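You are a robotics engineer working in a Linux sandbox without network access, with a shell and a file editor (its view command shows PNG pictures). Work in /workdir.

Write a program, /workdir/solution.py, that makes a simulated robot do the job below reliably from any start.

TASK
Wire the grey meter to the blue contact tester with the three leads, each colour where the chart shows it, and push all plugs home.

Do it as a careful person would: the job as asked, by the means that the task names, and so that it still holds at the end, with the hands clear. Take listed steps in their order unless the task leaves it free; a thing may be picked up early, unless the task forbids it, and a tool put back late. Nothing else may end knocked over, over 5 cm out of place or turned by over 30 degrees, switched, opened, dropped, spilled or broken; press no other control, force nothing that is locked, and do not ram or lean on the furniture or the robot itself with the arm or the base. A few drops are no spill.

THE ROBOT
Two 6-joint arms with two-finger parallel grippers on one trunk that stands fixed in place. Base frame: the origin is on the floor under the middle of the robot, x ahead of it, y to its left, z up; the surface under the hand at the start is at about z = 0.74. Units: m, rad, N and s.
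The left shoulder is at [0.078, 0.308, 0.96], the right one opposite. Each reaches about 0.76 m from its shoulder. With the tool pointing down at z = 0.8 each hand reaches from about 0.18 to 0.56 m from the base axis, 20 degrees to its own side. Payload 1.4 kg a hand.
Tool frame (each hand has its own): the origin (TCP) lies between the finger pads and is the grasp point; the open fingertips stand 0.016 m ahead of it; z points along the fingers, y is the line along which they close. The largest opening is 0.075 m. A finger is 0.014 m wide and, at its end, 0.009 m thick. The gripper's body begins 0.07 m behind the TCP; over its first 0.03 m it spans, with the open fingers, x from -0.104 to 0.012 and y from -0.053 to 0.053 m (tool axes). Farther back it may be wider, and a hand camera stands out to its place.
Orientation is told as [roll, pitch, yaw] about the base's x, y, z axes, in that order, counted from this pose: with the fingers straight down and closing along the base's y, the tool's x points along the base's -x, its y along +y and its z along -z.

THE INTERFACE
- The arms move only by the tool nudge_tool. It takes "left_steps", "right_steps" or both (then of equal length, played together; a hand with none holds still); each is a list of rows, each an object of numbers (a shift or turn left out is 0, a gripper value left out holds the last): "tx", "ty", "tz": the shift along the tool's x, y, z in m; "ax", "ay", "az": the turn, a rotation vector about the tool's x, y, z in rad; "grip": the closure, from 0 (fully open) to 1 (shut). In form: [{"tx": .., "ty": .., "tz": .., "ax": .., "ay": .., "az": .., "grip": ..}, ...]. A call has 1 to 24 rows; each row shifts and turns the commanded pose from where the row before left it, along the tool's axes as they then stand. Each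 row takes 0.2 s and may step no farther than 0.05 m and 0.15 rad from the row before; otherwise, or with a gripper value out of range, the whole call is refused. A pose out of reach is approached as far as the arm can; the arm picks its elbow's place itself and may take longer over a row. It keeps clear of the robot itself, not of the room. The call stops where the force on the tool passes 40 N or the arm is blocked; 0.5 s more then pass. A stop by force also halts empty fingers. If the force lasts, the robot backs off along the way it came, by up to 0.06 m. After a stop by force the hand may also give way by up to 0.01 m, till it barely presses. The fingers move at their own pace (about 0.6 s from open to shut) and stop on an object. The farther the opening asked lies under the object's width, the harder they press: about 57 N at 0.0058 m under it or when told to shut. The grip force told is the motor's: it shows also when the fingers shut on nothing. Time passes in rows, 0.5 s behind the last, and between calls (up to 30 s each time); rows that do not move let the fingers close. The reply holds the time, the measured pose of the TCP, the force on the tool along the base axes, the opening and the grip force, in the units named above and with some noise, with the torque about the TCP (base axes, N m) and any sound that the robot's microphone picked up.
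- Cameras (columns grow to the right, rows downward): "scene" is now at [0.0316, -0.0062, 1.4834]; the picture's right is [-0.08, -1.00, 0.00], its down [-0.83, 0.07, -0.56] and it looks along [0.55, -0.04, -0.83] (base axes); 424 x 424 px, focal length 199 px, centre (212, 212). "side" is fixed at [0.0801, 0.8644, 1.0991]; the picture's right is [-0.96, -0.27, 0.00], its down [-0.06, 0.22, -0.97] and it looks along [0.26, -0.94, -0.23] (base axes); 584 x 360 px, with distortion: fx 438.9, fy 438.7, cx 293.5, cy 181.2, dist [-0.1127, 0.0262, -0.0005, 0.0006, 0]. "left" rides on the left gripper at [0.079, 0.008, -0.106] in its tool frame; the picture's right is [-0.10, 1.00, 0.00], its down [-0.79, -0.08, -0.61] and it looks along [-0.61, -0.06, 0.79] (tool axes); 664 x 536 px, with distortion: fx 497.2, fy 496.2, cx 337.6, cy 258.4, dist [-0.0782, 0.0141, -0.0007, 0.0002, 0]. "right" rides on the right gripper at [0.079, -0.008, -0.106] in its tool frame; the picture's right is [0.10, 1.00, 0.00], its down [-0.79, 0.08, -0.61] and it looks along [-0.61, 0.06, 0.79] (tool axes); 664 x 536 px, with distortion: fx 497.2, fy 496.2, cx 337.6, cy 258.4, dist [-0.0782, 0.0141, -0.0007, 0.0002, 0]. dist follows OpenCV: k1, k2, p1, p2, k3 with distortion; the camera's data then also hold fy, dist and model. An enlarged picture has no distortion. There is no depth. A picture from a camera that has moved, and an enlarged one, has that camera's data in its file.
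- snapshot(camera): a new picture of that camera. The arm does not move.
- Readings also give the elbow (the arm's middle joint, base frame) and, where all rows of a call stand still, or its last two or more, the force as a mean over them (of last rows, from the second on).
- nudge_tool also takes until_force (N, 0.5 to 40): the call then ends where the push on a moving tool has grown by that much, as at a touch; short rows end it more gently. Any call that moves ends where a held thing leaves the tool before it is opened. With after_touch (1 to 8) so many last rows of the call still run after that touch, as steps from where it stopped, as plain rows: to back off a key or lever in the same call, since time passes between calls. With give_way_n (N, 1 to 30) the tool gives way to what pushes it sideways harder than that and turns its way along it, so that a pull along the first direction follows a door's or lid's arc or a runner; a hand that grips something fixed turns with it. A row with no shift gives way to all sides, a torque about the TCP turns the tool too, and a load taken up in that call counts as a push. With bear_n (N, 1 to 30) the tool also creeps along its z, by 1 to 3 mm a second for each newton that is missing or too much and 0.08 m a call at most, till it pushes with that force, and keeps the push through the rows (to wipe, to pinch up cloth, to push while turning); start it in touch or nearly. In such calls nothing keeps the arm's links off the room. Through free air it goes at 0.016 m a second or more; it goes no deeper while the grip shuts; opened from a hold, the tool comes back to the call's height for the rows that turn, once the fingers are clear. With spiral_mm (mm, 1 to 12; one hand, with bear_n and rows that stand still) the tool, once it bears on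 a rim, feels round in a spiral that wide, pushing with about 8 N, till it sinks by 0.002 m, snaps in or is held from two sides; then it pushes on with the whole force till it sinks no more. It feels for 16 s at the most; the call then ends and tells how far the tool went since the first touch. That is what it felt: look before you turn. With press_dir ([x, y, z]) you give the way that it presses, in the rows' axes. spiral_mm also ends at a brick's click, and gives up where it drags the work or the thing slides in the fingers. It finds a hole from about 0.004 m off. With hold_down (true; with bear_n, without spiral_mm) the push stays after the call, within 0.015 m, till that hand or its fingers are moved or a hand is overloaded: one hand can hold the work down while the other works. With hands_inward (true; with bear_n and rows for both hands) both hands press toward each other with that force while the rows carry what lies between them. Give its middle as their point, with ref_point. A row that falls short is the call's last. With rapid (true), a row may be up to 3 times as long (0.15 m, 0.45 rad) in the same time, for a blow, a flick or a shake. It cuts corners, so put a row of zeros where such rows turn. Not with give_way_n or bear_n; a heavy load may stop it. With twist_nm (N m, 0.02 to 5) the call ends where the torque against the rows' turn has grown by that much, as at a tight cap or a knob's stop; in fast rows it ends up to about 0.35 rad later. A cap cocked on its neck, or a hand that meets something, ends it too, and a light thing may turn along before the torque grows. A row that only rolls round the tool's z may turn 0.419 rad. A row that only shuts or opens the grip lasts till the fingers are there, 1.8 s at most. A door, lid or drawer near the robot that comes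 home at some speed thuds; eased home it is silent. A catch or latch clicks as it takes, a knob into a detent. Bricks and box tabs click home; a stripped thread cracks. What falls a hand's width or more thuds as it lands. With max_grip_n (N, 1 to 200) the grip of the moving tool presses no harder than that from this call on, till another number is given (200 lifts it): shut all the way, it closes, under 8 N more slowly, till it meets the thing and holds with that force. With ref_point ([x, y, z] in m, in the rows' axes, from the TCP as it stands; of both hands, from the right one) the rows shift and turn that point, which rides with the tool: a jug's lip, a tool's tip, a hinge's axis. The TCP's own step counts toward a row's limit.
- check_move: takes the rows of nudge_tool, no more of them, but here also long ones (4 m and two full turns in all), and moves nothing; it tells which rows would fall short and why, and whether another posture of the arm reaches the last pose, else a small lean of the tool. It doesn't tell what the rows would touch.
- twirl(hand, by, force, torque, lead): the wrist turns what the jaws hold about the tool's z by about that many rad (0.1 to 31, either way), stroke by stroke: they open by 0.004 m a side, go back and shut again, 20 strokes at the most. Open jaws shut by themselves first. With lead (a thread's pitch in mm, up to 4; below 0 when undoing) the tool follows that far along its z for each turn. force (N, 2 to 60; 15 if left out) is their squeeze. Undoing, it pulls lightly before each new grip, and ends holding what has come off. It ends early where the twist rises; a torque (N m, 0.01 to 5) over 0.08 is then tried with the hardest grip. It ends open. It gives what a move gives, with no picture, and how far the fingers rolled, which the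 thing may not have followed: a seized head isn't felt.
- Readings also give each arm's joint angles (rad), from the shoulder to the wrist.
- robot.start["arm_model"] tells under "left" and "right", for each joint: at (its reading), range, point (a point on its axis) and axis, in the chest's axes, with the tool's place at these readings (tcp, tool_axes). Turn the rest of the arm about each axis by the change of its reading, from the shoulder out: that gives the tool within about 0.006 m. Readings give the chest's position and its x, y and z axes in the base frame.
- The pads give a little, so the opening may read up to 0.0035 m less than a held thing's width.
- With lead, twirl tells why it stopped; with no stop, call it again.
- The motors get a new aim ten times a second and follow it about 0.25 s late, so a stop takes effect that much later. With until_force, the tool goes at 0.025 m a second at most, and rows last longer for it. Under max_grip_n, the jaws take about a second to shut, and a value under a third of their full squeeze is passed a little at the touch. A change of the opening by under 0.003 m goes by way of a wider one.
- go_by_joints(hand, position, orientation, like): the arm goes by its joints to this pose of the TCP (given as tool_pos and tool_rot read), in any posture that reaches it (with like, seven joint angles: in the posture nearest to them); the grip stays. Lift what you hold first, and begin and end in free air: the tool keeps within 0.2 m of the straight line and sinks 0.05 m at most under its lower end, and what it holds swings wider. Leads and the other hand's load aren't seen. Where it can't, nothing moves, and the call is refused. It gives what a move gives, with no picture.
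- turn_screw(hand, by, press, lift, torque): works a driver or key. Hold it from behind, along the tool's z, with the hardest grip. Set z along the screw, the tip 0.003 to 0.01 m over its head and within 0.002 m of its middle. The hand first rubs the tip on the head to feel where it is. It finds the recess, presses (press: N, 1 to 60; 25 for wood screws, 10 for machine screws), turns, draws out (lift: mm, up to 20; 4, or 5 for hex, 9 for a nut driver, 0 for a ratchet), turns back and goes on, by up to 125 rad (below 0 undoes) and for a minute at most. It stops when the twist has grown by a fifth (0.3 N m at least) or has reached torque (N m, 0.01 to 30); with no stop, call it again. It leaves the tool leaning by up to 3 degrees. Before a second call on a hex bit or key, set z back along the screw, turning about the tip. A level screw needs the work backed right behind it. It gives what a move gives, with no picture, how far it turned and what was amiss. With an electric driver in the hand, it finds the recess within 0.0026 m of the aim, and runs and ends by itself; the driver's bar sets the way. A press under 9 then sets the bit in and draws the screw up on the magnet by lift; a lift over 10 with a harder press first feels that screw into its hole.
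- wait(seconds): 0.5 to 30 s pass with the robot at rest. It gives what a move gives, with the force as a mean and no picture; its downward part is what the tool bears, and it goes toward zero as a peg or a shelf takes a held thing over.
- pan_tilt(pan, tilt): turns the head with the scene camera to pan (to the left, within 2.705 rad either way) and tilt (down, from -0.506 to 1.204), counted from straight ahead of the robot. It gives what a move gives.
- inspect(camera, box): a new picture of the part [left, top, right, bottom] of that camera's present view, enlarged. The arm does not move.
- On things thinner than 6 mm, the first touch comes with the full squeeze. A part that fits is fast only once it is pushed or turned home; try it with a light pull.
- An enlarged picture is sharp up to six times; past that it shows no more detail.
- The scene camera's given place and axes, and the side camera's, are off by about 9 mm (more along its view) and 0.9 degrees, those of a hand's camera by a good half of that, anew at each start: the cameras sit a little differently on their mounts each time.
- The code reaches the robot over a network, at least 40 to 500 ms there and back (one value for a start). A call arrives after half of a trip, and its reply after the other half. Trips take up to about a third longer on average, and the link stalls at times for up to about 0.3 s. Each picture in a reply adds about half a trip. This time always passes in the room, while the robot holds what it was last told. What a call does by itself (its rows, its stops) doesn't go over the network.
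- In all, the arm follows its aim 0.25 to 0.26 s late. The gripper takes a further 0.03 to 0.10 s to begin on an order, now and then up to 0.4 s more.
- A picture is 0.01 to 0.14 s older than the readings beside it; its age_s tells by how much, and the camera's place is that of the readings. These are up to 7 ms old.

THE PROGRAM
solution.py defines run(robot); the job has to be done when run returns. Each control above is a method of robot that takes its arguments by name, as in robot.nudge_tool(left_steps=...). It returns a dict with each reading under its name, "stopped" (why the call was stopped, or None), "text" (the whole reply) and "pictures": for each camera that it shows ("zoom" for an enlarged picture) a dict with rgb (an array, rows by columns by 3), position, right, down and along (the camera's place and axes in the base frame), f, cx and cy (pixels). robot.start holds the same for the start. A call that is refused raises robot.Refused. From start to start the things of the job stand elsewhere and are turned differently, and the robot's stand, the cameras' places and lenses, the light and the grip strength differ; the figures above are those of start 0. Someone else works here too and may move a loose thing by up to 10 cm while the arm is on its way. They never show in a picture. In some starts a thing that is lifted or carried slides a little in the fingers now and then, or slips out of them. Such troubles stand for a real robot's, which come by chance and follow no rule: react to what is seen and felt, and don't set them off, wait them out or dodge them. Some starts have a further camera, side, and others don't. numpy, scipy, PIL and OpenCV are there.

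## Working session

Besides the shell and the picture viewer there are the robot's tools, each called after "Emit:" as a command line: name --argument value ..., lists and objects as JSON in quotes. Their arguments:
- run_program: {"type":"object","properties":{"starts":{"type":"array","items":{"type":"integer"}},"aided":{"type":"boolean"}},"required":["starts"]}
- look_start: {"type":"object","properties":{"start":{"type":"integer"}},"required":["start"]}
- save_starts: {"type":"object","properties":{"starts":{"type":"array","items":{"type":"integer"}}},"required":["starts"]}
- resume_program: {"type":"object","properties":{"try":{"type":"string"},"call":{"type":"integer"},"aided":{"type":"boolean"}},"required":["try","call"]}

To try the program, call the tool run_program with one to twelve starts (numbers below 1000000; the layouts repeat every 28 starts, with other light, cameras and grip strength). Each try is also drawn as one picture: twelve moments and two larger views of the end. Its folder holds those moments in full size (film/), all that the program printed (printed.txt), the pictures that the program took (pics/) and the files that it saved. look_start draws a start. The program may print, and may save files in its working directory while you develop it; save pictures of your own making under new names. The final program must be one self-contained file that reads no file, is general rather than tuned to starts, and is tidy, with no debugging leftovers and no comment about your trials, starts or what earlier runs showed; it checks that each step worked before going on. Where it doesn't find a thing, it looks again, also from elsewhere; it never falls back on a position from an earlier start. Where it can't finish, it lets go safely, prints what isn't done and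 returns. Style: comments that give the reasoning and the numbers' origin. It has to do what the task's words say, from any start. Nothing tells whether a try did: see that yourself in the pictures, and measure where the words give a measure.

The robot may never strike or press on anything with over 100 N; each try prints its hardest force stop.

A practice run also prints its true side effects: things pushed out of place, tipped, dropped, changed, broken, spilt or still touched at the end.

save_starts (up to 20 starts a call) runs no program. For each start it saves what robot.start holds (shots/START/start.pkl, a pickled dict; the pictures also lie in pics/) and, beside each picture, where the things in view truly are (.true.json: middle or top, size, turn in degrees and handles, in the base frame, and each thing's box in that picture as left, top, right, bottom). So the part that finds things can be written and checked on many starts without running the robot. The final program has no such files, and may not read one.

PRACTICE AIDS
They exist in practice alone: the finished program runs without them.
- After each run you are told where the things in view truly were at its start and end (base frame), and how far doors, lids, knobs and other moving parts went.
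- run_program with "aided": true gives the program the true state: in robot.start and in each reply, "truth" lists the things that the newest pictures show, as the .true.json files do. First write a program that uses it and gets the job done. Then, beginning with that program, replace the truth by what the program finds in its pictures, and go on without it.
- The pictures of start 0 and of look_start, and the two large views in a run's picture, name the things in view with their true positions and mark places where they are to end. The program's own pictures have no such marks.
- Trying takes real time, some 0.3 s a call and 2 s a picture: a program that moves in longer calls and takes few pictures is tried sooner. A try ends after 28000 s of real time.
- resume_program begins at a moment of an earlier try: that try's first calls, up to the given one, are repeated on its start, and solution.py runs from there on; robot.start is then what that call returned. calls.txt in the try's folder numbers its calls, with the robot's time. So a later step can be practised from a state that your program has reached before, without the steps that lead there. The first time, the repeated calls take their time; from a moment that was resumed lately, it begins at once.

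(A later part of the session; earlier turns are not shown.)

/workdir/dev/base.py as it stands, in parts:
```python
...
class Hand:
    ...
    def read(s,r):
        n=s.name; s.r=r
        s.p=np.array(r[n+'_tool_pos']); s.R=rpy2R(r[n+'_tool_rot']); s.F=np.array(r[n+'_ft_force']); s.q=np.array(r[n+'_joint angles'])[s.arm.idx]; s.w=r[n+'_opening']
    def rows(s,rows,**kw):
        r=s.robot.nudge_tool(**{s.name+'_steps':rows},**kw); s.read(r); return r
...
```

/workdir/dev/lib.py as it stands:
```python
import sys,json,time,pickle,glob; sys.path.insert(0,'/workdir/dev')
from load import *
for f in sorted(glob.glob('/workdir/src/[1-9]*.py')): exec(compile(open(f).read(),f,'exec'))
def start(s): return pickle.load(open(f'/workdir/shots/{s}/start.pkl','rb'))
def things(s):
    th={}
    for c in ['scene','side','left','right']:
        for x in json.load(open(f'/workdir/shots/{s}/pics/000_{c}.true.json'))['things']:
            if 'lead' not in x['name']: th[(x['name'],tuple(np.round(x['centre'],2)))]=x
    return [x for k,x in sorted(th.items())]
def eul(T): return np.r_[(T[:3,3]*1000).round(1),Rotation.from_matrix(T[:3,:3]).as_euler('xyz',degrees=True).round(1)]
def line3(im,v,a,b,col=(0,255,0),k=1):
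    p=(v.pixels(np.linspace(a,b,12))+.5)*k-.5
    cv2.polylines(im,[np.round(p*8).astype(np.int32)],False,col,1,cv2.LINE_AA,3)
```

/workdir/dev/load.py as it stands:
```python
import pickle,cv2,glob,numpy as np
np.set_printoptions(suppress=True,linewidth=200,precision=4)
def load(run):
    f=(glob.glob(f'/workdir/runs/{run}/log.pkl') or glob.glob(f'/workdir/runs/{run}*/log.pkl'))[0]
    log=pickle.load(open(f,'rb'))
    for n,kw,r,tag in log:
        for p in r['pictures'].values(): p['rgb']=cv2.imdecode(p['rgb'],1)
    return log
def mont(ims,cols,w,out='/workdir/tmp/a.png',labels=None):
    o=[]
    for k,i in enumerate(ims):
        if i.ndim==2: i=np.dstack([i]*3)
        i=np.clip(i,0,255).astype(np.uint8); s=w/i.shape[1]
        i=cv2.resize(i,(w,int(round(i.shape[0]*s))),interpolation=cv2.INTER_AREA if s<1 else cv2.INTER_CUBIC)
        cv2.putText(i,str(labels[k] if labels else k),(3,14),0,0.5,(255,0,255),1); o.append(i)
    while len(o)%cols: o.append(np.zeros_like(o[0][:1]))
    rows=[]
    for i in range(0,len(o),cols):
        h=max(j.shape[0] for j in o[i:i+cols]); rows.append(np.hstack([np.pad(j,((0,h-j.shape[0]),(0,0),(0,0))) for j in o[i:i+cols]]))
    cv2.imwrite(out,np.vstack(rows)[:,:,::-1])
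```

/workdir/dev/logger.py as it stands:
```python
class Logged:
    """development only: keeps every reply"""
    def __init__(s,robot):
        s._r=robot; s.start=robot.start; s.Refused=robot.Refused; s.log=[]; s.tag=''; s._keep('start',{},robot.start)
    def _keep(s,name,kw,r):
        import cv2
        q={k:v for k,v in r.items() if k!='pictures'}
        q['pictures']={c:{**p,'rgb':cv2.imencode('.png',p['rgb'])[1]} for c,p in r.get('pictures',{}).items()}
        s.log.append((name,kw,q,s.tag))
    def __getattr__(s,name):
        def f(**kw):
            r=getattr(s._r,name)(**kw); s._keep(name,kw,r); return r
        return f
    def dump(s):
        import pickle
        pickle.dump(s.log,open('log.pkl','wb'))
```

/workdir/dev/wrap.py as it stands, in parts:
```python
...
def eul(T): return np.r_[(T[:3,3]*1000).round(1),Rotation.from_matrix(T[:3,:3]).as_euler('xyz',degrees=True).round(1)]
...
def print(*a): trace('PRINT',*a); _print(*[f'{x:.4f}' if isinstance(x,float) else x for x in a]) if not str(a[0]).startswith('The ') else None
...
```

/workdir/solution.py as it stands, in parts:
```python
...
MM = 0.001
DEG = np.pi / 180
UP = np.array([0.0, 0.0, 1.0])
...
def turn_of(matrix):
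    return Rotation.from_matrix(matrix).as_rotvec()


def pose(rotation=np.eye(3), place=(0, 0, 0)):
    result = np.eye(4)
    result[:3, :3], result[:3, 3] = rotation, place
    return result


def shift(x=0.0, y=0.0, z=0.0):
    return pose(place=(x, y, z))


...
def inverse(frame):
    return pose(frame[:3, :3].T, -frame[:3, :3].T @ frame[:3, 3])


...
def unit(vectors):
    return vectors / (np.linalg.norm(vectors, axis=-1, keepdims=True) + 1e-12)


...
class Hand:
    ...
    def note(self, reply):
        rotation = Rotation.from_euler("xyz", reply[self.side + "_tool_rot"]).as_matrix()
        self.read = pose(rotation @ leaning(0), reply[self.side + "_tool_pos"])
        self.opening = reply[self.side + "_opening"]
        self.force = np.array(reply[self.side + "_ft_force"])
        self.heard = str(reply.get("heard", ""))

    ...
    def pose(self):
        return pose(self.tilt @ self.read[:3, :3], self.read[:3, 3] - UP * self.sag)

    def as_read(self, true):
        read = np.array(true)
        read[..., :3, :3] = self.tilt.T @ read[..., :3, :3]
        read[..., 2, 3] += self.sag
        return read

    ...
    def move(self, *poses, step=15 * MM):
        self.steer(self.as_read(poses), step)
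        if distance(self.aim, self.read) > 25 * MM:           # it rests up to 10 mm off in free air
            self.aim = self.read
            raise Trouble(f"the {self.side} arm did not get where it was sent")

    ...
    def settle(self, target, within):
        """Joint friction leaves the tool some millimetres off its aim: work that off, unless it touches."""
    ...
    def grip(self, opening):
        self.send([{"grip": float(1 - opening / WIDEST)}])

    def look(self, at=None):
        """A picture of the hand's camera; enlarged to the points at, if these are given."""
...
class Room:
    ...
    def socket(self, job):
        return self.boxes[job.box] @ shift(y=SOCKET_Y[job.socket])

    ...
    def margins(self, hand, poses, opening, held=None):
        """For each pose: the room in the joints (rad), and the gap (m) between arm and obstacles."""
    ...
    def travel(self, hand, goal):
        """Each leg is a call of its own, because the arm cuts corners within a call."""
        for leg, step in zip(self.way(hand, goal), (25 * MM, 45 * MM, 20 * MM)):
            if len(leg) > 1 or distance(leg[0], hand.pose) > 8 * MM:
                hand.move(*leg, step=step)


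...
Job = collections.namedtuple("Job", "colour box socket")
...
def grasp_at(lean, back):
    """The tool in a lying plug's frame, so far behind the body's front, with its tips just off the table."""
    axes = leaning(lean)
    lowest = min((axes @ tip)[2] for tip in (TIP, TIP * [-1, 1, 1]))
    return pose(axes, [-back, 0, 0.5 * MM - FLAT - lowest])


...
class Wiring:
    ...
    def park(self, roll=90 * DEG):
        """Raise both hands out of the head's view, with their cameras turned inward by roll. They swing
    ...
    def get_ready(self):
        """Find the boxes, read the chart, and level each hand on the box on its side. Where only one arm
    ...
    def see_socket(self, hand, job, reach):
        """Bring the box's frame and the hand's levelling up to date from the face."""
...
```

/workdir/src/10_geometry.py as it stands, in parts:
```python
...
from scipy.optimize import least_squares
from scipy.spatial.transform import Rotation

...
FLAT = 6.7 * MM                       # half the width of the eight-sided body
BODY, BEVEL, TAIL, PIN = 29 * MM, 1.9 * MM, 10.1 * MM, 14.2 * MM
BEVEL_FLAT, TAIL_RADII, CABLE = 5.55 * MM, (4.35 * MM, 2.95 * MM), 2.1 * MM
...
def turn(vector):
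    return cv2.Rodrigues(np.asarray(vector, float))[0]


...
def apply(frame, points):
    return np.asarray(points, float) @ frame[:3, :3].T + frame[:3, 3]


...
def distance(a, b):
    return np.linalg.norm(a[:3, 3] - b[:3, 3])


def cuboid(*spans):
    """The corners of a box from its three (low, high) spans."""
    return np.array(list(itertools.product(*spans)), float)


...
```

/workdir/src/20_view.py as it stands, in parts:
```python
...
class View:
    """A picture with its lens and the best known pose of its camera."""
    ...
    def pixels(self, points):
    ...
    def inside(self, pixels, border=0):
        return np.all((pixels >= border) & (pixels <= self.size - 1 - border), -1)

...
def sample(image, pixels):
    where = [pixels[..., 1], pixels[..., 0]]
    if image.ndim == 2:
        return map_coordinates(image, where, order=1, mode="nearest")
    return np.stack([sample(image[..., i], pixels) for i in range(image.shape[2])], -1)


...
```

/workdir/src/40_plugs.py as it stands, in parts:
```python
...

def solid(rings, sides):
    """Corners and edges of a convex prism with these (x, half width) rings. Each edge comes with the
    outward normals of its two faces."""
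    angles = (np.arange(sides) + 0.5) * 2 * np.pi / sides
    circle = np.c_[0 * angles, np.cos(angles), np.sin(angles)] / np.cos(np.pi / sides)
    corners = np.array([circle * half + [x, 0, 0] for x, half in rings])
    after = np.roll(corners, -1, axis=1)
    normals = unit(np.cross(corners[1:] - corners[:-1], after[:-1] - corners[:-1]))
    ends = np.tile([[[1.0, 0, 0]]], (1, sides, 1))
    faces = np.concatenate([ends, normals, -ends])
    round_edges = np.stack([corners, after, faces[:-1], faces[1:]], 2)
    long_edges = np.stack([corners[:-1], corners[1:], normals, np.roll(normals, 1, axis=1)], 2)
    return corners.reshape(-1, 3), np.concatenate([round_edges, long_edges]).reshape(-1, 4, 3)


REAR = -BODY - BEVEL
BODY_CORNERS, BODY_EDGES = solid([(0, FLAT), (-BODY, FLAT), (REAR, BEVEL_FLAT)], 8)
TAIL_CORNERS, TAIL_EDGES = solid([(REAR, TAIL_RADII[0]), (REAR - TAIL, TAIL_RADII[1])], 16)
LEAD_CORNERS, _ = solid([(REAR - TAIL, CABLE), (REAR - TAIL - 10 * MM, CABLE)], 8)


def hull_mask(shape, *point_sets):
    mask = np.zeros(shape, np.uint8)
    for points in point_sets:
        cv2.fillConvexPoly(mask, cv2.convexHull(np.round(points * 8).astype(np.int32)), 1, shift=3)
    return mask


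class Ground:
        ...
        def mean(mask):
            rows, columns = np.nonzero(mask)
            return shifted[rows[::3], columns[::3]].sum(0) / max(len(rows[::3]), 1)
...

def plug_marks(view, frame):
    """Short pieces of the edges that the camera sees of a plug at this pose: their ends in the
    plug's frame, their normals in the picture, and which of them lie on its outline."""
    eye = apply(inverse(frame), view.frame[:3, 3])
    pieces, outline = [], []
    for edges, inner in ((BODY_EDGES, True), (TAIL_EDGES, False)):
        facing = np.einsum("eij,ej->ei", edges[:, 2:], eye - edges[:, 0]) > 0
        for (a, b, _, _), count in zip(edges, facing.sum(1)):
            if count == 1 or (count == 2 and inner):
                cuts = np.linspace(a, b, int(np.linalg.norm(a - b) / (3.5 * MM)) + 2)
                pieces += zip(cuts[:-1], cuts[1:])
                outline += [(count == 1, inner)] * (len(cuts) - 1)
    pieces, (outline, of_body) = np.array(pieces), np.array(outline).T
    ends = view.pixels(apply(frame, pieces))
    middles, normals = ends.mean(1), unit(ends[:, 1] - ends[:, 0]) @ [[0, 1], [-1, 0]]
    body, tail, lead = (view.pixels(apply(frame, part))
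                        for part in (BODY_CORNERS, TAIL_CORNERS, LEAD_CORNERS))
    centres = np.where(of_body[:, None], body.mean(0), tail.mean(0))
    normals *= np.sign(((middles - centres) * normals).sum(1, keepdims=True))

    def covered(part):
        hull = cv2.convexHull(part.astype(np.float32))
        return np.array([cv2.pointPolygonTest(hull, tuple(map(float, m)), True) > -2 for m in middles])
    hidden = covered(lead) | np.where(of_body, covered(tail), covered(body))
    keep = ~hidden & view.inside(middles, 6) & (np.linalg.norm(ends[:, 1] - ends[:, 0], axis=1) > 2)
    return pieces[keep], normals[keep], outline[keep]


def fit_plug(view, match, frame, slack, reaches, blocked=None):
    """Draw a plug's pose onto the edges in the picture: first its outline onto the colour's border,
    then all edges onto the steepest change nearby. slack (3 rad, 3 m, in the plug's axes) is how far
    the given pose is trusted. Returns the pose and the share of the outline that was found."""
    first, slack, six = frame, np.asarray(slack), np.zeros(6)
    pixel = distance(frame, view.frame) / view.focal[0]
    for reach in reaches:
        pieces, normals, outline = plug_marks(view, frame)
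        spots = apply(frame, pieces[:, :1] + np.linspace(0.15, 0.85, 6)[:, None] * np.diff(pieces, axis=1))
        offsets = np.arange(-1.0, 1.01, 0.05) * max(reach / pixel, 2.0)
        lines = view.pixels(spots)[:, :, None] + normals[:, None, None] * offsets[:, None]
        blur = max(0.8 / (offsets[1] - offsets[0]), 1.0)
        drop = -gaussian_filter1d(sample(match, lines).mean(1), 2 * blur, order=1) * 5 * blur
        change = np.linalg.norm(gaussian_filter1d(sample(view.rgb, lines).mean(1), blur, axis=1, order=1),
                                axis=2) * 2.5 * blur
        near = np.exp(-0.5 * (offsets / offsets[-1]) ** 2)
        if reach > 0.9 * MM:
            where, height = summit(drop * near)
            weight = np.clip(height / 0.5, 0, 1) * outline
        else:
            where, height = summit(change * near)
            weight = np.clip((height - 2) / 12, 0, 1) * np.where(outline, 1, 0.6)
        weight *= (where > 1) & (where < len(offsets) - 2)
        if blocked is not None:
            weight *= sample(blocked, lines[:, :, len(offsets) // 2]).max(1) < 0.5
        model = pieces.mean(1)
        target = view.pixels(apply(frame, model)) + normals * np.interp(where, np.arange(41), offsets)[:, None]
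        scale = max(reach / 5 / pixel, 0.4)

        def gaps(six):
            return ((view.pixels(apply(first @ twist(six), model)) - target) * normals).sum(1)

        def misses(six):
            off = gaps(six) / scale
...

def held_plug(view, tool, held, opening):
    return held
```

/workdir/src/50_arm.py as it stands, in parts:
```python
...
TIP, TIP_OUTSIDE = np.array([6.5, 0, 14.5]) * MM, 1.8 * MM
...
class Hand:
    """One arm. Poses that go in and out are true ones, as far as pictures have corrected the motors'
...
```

```bash
cd /workdir && cat > dev/e8.py <<'E'
def work(self):
    robot=self.robot; room=self.room
    print(self.get_ready(),[tuple(j) for j in self.jobs],self.head_error*1000)
    H=self.hands[1]; S=room.socket(Job('y','tester',3)); print(eul(S)); H.grip(12*MM)
    def txt(r): return [l[:200] for l in r['text'].split('\n') if not l.startswith(('left','right_','right j','chest','head','t:'))]
    room.travel(H,S@shift(-.02,0,.07)@grasp_at(17*DEG,.03))
    for lean,back in((40,0),(40,20),(30,0),(20,20),(17,20),(10,20)):
        T=H.as_read(S@shift(-back*MM)@grasp_at(lean*DEG,.034)); up=shift(z=.07)@T; rows=[]
        for a,b in((H.aim,up),(up,T)):
            d=inverse(a)@b; rows.append(dict(zip(("tx","ty","tz","ax","ay","az"),map(float,np.r_[d[:3,3],turn_of(d[:3,:3])]))))
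        print(lean,back,txt(robot.check_move(right_steps=rows)))
    def down(tag,n,way):
        f0=H.force.copy()
        for i in range(n):
            r=robot.nudge_tool(right_steps=[dict(zip(('tx','ty','tz'),map(float,H.aim[:3,:3].T@way)))]); H.note(r); H.aim=shift(*way)@H.aim
            if txt(r) or -(H.force-f0)@unit(way)>5: break
        print(tag,i,'gap',room.margins(H,[H.pose],H.opening)[1]*1000,eul(inverse(S)@H.pose),H.pose[:3,3]*1000,H.force,txt(r))
        if txt(r): H.aim=H.read
    for lean in(30,40):
        T=S@shift(-.02)@grasp_at(lean*DEG,.034)
        H.move(shift(z=.085)@T); H.move(shift(z=(.035 if lean==30 else .06))@T); down('lean %d'%lean,24,-UP*.0015)
        H.move(shift(z=.085)@T)
    T=S@grasp_at(17*DEG,.041); H.move(shift(z=.05)@T); self.see_socket(H,Job('y','tester',3),.01); S=room.socket(Job('y','tester',3)); T=S@grasp_at(17*DEG,.041)
    H.settle(shift(z=.008)@T,MM); H.look(); down('B on top',16,-UP*.001)
    H.settle(shift(z=.008)@T,MM); down('A on face',10,S[:3,0]*.001)
    H.move(shift(z=.08)@T); self.park()
Wiring.work=work
E
cat src/[0-9]*.py dev/logger.py dev/e8.py dev/wrap.py > solution.py
```

```text
(no output)
```

Emit:
run_program --starts '[20]' --aided true

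```text
start 20: the program ran to its end; ended at 126 s after 90 calls; force stops 0; side effects: none; picture: runs/013_start20/film.png
truly, at the start (base frame, m): black test lead middle [0.278, -0.267, 0.743]; black plug middle [0.474, -0.175, 0.747], turned -135.0 degrees; black plug middle [0.184, -0.464, 0.747], turned -135.0 degrees; yellow test lead middle [0.305, -0.194, 0.742]; yellow plug middle [0.549, -0.048, 0.747], turned -118.0 degrees; yellow plug middle [0.252, -0.444, 0.747], turned -121.0 degrees; red test lead middle [0.384, -0.313, 0.744]; red plug middle [0.722, -0.23, 0.747], turned -142.0 degrees; blue contact tester middle [0.368, -0.521, 0.789], turned -139.0 degrees; grey meter middle [0.569, -0.381, 0.798], turned -127.0 degrees
truly, at the end (base frame, m): black test lead middle [0.278, -0.267, 0.743]; black plug middle [0.474, -0.175, 0.747], turned -135.0 degrees; black plug middle [0.184, -0.464, 0.747], turned -135.0 degrees; yellow test lead middle [0.305, -0.194, 0.742]; yellow plug middle [0.549, -0.048, 0.747], turned -118.0 degrees; yellow plug middle [0.252, -0.444, 0.747], turned -121.0 degrees; red test lead middle [0.384, -0.313, 0.744]; red plug middle [0.722, -0.23, 0.747], turned -142.0 degrees; red plug middle [0.255, -0.592, 0.747], turned -142.0 degrees; blue contact tester middle [0.368, -0.521, 0.789], turned -139.0 degrees; grey meter middle [0.569, -0.381, 0.798], turned -127.0 degrees
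True [('red', 'meter', 0), ('red', 'tester', 1), ('yellow', 'meter', 1), ('yellow', 'tester', 3), ('black', 'meter', 3), ('black', 'tester', 0)] [-7.7 17.5  0. ]
[ 274.2 -520.2  785.     0.     0.   -49.6]
40 0 ["right hand would fall short: row 2 (row 2: the arm would meet the robot's body; short by 0.048 m and 0.0 rad; no clear posture reaches the last pose from here; it does with the tool turned by [-0.262,"]
40 20 ["right hand would fall short: row 2 (row 2: the arm would meet the robot's body; short by 0.048 m and 0.0 rad; no clear posture reaches the last pose from here; it does with the tool turned by [-0.262,"]
30 0 ["right hand would fall short: row 2 (row 2: the arm would meet the robot's body; short by 0.025 m and 0.0 rad; no clear posture reaches the last pose from here; it does with the tool turned by [0.035, "]
20 20 ["right hand would fall short: row 2 (row 2: the arm would meet the robot's body; short by 0.003 m and 0.0 rad; no clear posture reaches the last pose from here; it does with the tool turned by [-0.175,"]
17 20 ['every row is in reach']
10 20 ['every row is in reach']
lean 30 23 gap [-2.3] [ -54.2    0.7   33.6  179.8   29.8 -179.7] [ 239.6 -478.5  818.6] [-0.1  0.1  1. ] []
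lean 40 23 gap [-2.6] [ -53.5    1.9   58.   179.9   39.9 -179.9] [ 241.  -478.3  843. ] [-0.5 -0.6  1.4] []
Traceback (most recent call last):
  File "solution.py", line 1445, in run
    try: W.work()
         ~~~~~~^^
  File "solution.py", line 1415, in work
    H.move(shift(z=.085)@T)
    ~~~~~~^^^^^^^^^^^^^^^^^
  File "solution.py", line 754, in move
    raise Trouble(f"the {self.side} arm did not get where it was sent")
<run_path>.Trouble: the right arm did not get where it was sent

seated 0 cpu 11
```

```bash
cd /workdir && python3 - <<'E'
exec(open('dev/lib.py').read())
log=load('013_start20')
for i in (-3,-2,-1):
    n,kw,r,t=log[i]; print(n,len(kw.get('right_steps',[])),r['right_tool_pos'],r['right_tool_rot'],r['right_joint angles'],[l for l in r['text'].split('\n') if not l.startswith(('left','right_','right j','chest','head','t:'))])
for n,kw,r,t in log:
    if 'state' in r: print(t,np.degrees(turn_of(r['state']['tilt'])),r['state']['sag'])
print([r['text'] for n,kw,r,t in log if n=='check_move'][0])
E
```

```text
nudge_tool 1 [0.2405, -0.4783, 0.8462] [-0.054, -0.749, -0.791] [-0.721, -0.377, 0.0, 2.841, -0.068, 1.674, 0.052] []
nudge_tool 1 [0.241, -0.4783, 0.8444] [-0.054, -0.749, -0.791] [-0.719, -0.365, 0.0, 2.845, -0.082, 1.674, 0.052] []
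nudge_tool 5 [0.2425, -0.4778, 0.9059] [-0.054, -0.751, -0.791] [-0.712, -0.546, 0.0, 2.653, 0.288, 1.679, 0.059] []
get_ready [0. 0. 0.] 0.0
get_ready [0. 0. 0.] 0.0
study_face [0. 0. 0.] 0.0
study_face [ 2.6215  0.8497 -2.8782] 0.0019611459848470902
right hand would fall short: row 2 (row 2: the arm would meet the robot's body; short by 0.048 m and 0.0 rad; no clear posture reaches the last pose from here; it does with the tool turned by [-0.262, 0.279, -0.349] rad about the base axes)
```

View /workdir/runs/013_start20/film.png

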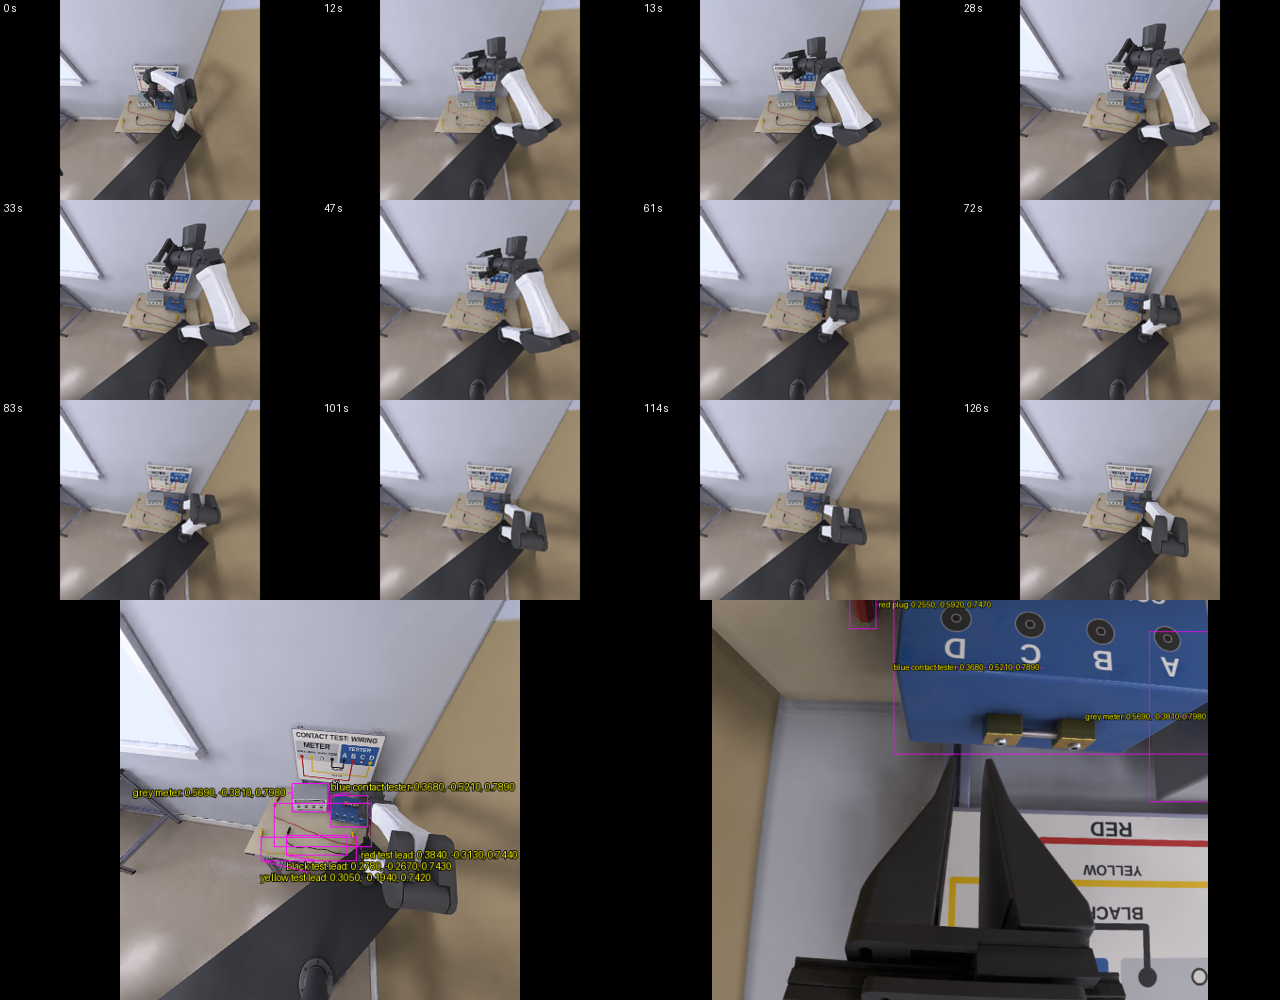

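```bash
cd /workdir && python3 - <<'E'
p='/workdir/src/40_plugs.py'; s=open(p).read()
s=s[:s.index('def held_plug')]+'''def held_plug(view, guess):
    """The pose of a plug between the pads, and how well it fits (0 to 1). The pads leave it free to slide
    and to pitch. Its facets mirror what lies behind it, so only the directions of edges are compared."""
    pixel = distance(guess, view.frame) / view.focal[0]
    slopes = np.gradient(cv2.GaussianBlur(np.log(view.rgb + 12), (0, 0), max(0.05 * MM / pixel, 1.0)), axis=(0, 1))
    # Squaring makes dark-to-light and light-to-dark the same. 10 % change per mm counts as half an edge.
    edges = ((slopes[1] + 1j * slopes[0]) ** 2).sum(2)
    edges /= np.abs(edges) + 3 * (0.1 * pixel / MM) ** 2
    rear, best = guess @ shift(REAR), (0.0, guess)
    for blur, pitches, spans in ((0.2, np.arange(-27, 28, 3), ((9, 3), (0.8, 0.4), (7, 0.3))),
                                 (0.1, np.arange(-3, 3.1, 1), ((3, 1), (0.3, 0.15), (0.45, 0.15))),
                                 (0.06, np.arange(-0.9, 1, 0.3), ((1.2, 0.4), (0.1, 0.05), (0.15, 0.05)))):
        field = [cv2.GaussianBlur(part.astype(np.float32), (0, 0), blur * MM / pixel) for part in (edges.real, edges.imag)]
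        field = field[0] + 1j * field[1]
        # Shifts along the line of sight only change the plug's size, those across it only its place.
        sight = unit(rear[:3, 3] - view.frame[:3, 3])
        across = unit(np.cross(sight, rear[:3, 1]))
        moves = cuboid(*[np.arange(-span, span + step / 2, step) * MM for span, step in spans]) \\
            @ [sight, np.cross(across, sight), across]
        best = (-1.0, None)
        for pitch in pitches * DEG:
            frame = rear @ pose(turn([0, pitch, 0]), [0, 0, 0]) @ shift(-REAR)
            pieces, normals, _ = plug_marks(view, frame, 2 * MM)
            free = np.abs(pieces[..., 1].mean(1)) < FLAT - 0.3 * MM           # the pads cover the side flats
            spots = np.round(view.pixels(apply(frame, pieces[free].mean(1)) + moves[:, None])).astype(int)
            spots = np.clip(spots, 0, view.size - 1)
            scores = (field[spots[..., 1], spots[..., 0]] * (normals[free] @ [1, -1j]) ** 2).real.mean(1)
            if scores.max() > best[0]:
                best = scores.max(), shift(*moves[scores.argmax()]) @ frame
        rear = best[1] @ shift(REAR)
    return best[1], best[0]


'''
s=s.replace('def plug_marks(view, frame):','def plug_marks(view, frame, length=3.5 * MM):').replace('int(np.linalg.norm(a - b) / (3.5 * MM)) + 2','int(np.linalg.norm(a - b) / length) + 2')
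open(p,'w').write(s)
E
cat > tmp/h1.py <<'E'
exec(open('dev/lib.py').read())
np.set_printoptions(precision=1)
def draw(v,f,col=(0,255,0)):
    im=np.clip(255*(v.rgb/255)**.6,0,255).astype(np.uint8).copy()
    for a,b in plug_marks(v,f)[0]: line3(im,v,apply(f,a),apply(f,a+(b-a)*.5),col)
    line3(im,v,apply(f,[0,0,0]),apply(f,[PIN,0,0]),(255,255,0))
    return im
if __name__=='__main__':
    log=load('008_start0'); ims=[]
    class R: pass
    r=R(); r.start=log[0][2]; H=Hand(r,'right'); H.mount=shift(*(TIP-np.array([7.6,-1.8,5.3])*MM))@H.mount
    S=pickle.load(open('runs/008_start0/state.pkl','rb')); held=S['held']; print(eul(inverse(held)))
    for i in (23,25,27,43):
        v=View(log[i][2]['pictures']['zoom'],H.mount); t=time.time()
        f,q=held_plug(v,held); print(i,eul(inverse(held)@f),apply(inverse(held)@f,[PIN,0,0])*1000,q,time.time()-t); ims.append(draw(v,f))
    mont(ims,2,664)
E
python3 tmp/h1.py
```

```text
[-33.8  -0.1   9.1 180.   44.8 179.7]
23 [-3.  -1.3 -0.3 -0.   0.3 -0. ] [11.2 -1.3 -0.3] 0.6336928762650518 0.9668917655944824
25 [ 0.7  0.3 -0.7  0.   0.   0. ] [14.9  0.3 -0.7] 0.568584435014958 0.773543119430542
27 [ 1.2  0.3 -4.9 -0.   7.9 -0. ] [15.3  0.3 -6.8] 0.5723256652623344 0.7966325283050537
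43 [-2.5  0.2 -0.4 -0.   0.3 -0. ] [11.7  0.2 -0.4] 0.638796328318054 0.748307466506958
```

View /workdir/tmp/a.png

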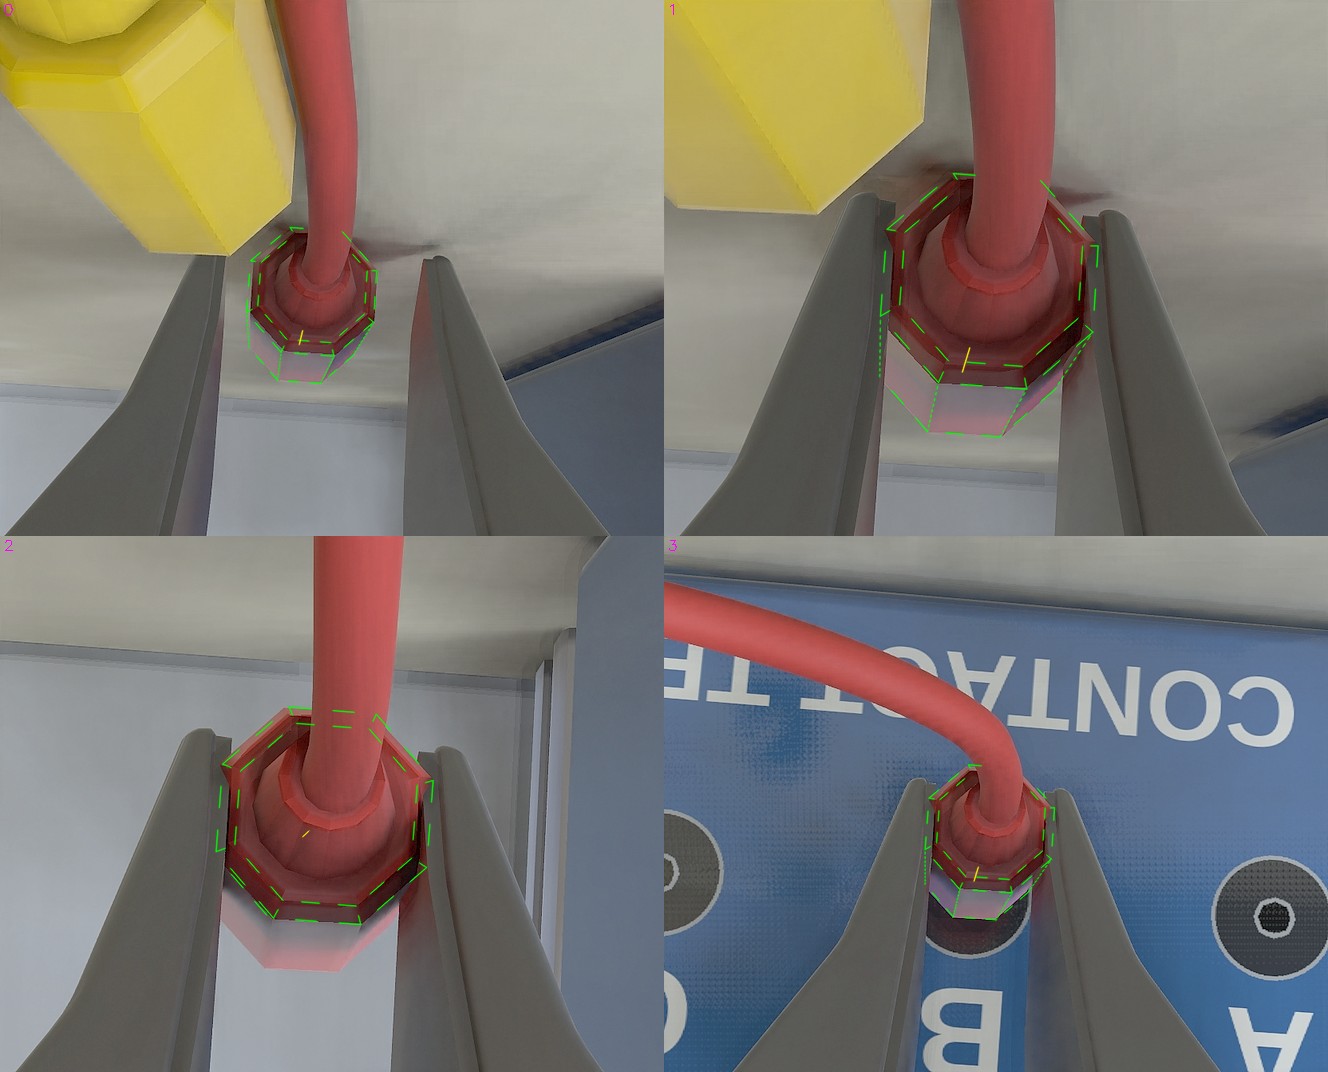

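```bash
cd /workdir && python3 - <<'E'
p='/workdir/src/40_plugs.py'; s=open(p).read()
a=s.index('def solid'); b=s.index('def hull_mask')
s=s[:a]+'''def solid(rings, sides):
    """Corners and edges of a convex prism with these (x, half width) rings. The edges are cut into pieces
    of at most 3 mm, each given by its two ends and the outward normals of its two faces."""
    angles = (np.arange(sides) + 0.5) * 2 * np.pi / sides
    circle = np.c_[0 * angles, np.cos(angles), np.sin(angles)] / np.cos(np.pi / sides)
    corners = np.array([circle * half + [x, 0, 0] for x, half in rings])
    after = np.roll(corners, -1, axis=1)
    normals = unit(np.cross(corners[1:] - corners[:-1], after[:-1] - corners[:-1]))
    ends = np.tile([[[1.0, 0, 0]]], (1, sides, 1))
    faces = np.concatenate([ends, normals, -ends])
    round_edges = np.stack([corners, after, faces[:-1], faces[1:]], 2)
    long_edges = np.stack([corners[:-1], corners[1:], normals, np.roll(normals, 1, axis=1)], 2)
    pieces = []
    for start, end, *sides in np.concatenate([round_edges, long_edges]).reshape(-1, 4, 3):
        cuts = np.linspace(start, end, int(np.linalg.norm(end - start) / (3 * MM)) + 2)
        pieces += [[a, b, *sides] for a, b in zip(cuts[:-1], cuts[1:])]
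    return corners.reshape(-1, 3), np.array(pieces)


REAR = -BODY - BEVEL
BODY_CORNERS, BODY_EDGES = solid([(0, FLAT), (-BODY, FLAT), (REAR, BEVEL_FLAT)], 8)
TAIL_CORNERS, TAIL_EDGES = solid([(REAR, TAIL_RADII[0]), (REAR - TAIL, TAIL_RADII[1])], 16)
LEAD_CORNERS, _ = solid([(REAR - TAIL, CABLE), (REAR - TAIL - 10 * MM, CABLE)], 8)
EDGES = np.concatenate([BODY_EDGES, TAIL_EDGES])
OF_BODY = np.arange(len(EDGES)) < len(BODY_EDGES)


'''+s[b:]
a=s.index('def plug_marks'); b=s.index('def fit_plug')
s=s[:a]+'''def plug_marks(view, frame):
    """The pieces of edge that the camera sees of a plug at this pose: their ends in the plug's frame,
    their normals and lengths in the picture, and which of them lie on the plug's outline."""
    eye = apply(inverse(frame), view.frame[:3, 3])
    facing = (np.einsum("eij,ej->ei", EDGES[:, 2:], eye - EDGES[:, 0]) > 0).sum(1)
    ends = view.pixels(apply(frame, EDGES[:, :2]))
    middles, normals = ends.mean(1), unit(ends[:, 1] - ends[:, 0]) @ [[0, 1], [-1, 0]]
    body, tail, lead = (view.pixels(apply(frame, part)) for part in (BODY_CORNERS, TAIL_CORNERS, LEAD_CORNERS))
    centres = np.where(OF_BODY[:, None], body.mean(0), tail.mean(0))
    normals *= np.sign(((middles - centres) * normals).sum(1, keepdims=True))

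    def within(part):
        sides = ConvexHull(part).equations
        return (middles @ sides[:, :2].T + sides[:, 2]).max(1) < 1
    from_behind = eye[0] < REAR
    hidden = within(lead) | np.where(OF_BODY, within(tail) & from_behind, within(body) & (not from_behind))
    outline = (facing == 1) & ~np.where(OF_BODY, within(tail), within(body))
    # The tail is nearly round: along it only its outline shows.
    sharp = OF_BODY | (EDGES[:, 0, 0] == EDGES[:, 1, 0])
    keep = ((facing == 1) | ((facing == 2) & sharp)) & ~hidden & view.inside(middles, 6)
    return EDGES[keep, :2], normals[keep], np.linalg.norm(ends[:, 1] - ends[:, 0], axis=1)[keep], outline[keep]


'''+s[b:]
s=s.replace('pieces, normals, outline = plug_marks(view, frame)\n        spots','pieces, normals, _, outline = plug_marks(view, frame)\n        spots')
s=s.replace('''        if blocked is not None:
            weight *= sample(blocked, lines[:, :, len(offsets) // 2]).max(1) < 0.5
''','').replace(', blocked=None','')
s=s[:s.index('def held_plug')]+'''def held_plug(view, guess):
    """The pose of a plug between the pads, and how well it fits (0 to 1). The pads leave it free to slide
    and to pitch. Its facets mirror what lies behind it, so only the directions of edges are compared."""
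    pixel = distance(guess, view.frame) / view.focal[0]
    slopes = np.gradient(cv2.GaussianBlur(np.log(view.rgb + 12), (0, 0), 1.2), axis=(0, 1))
    # Squaring makes dark-to-light and light-to-dark the same. 15 % change per mm counts as half an edge.
    edges = ((slopes[1] + 1j * slopes[0]) ** 2).sum(2)
    edges /= np.abs(edges) + 3 * (0.15 * pixel / MM) ** 2
    rear = guess @ shift(REAR)
    for blur, pitches, spans in ((0.15, np.arange(-27, 28, 1.5), ((9, 3), (0.8, 0.4), (7, 0.25))),
                                 (0.08, np.arange(-2, 2.1, 0.5), ((3, 1), (0.3, 0.1), (0.4, 0.1))),
                                 (0.06, np.arange(-0.4, 0.5, 0.2), ((1, 0.25), (0.1, 0.05), (0.1, 0.05)))):
        field = cv2.GaussianBlur(np.dstack([edges.real, edges.imag]), (0, 0), blur * MM / pixel).astype(np.float32)
        # Shifts along the line of sight only change the plug's size, those across it only its place.
        sight = unit(rear[:3, 3] - view.frame[:3, 3])
        across = unit(np.cross(sight, rear[:3, 1]))
        moves = cuboid(*[np.arange(-span, span + step / 2, step) * MM for span, step in spans]) \\
            @ [sight, np.cross(across, sight), across]
        best = (-np.inf, None, 0.0)
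        for pitch in pitches * DEG:
            frame = rear @ pose(turn([0, pitch, 0])) @ shift(-REAR)
            pieces, normals, lengths, _ = plug_marks(view, frame)
            lengths = lengths * (np.abs(pieces[..., 1].mean(1)) < FLAT - 0.3 * MM)    # the pads cover the flats
            spots = view.pixels(apply(frame, pieces.mean(1)) + moves[:, None]).astype(np.float32)
            seen = cv2.remap(field, spots, None, cv2.INTER_LINEAR) @ [1, 1j]
            # Each length of edge counts for the pose if it shows, and a little against it if not.
            scores = ((seen * (normals @ [1, -1j]) ** 2).real - 0.2) @ lengths
            if scores.max() > best[0]:
                best = scores.max(), shift(*moves[scores.argmax()]) @ frame, scores.max() / lengths.sum() + 0.2
        rear = best[1] @ shift(REAR)
    return best[1:]


'''
open(p,'w').write(s)
p='/workdir/src/10_geometry.py'; s=open(p).read()
s=s.replace('from scipy.spatial.transform','from scipy.spatial import ConvexHull\nfrom scipy.spatial.transform'); open(p,'w').write(s)
E
python3 tmp/h1.py
```

```text
[-33.8  -0.1   9.1 180.   44.8 179.7]
23 [ 1.9 -0.9 -0.8  0.   0.   0. ] [16.1 -0.9 -0.8] 0.6517063900241648 1.5648138523101807
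25 [ 2.1  0.2 -0.8  0.   0.   0. ] [16.3  0.2 -0.8] 0.563469404342902 1.3322107791900635
27 [-1.6  0.1 -0.4  0.   0.2  0. ] [12.6  0.1 -0.5] 0.6910554295417611 1.1635494232177734
43 [ 0.1  0.2 -0.7  0.   0.2  0. ] [14.3  0.2 -0.7] 0.7112964261372683 1.168949842453003
```

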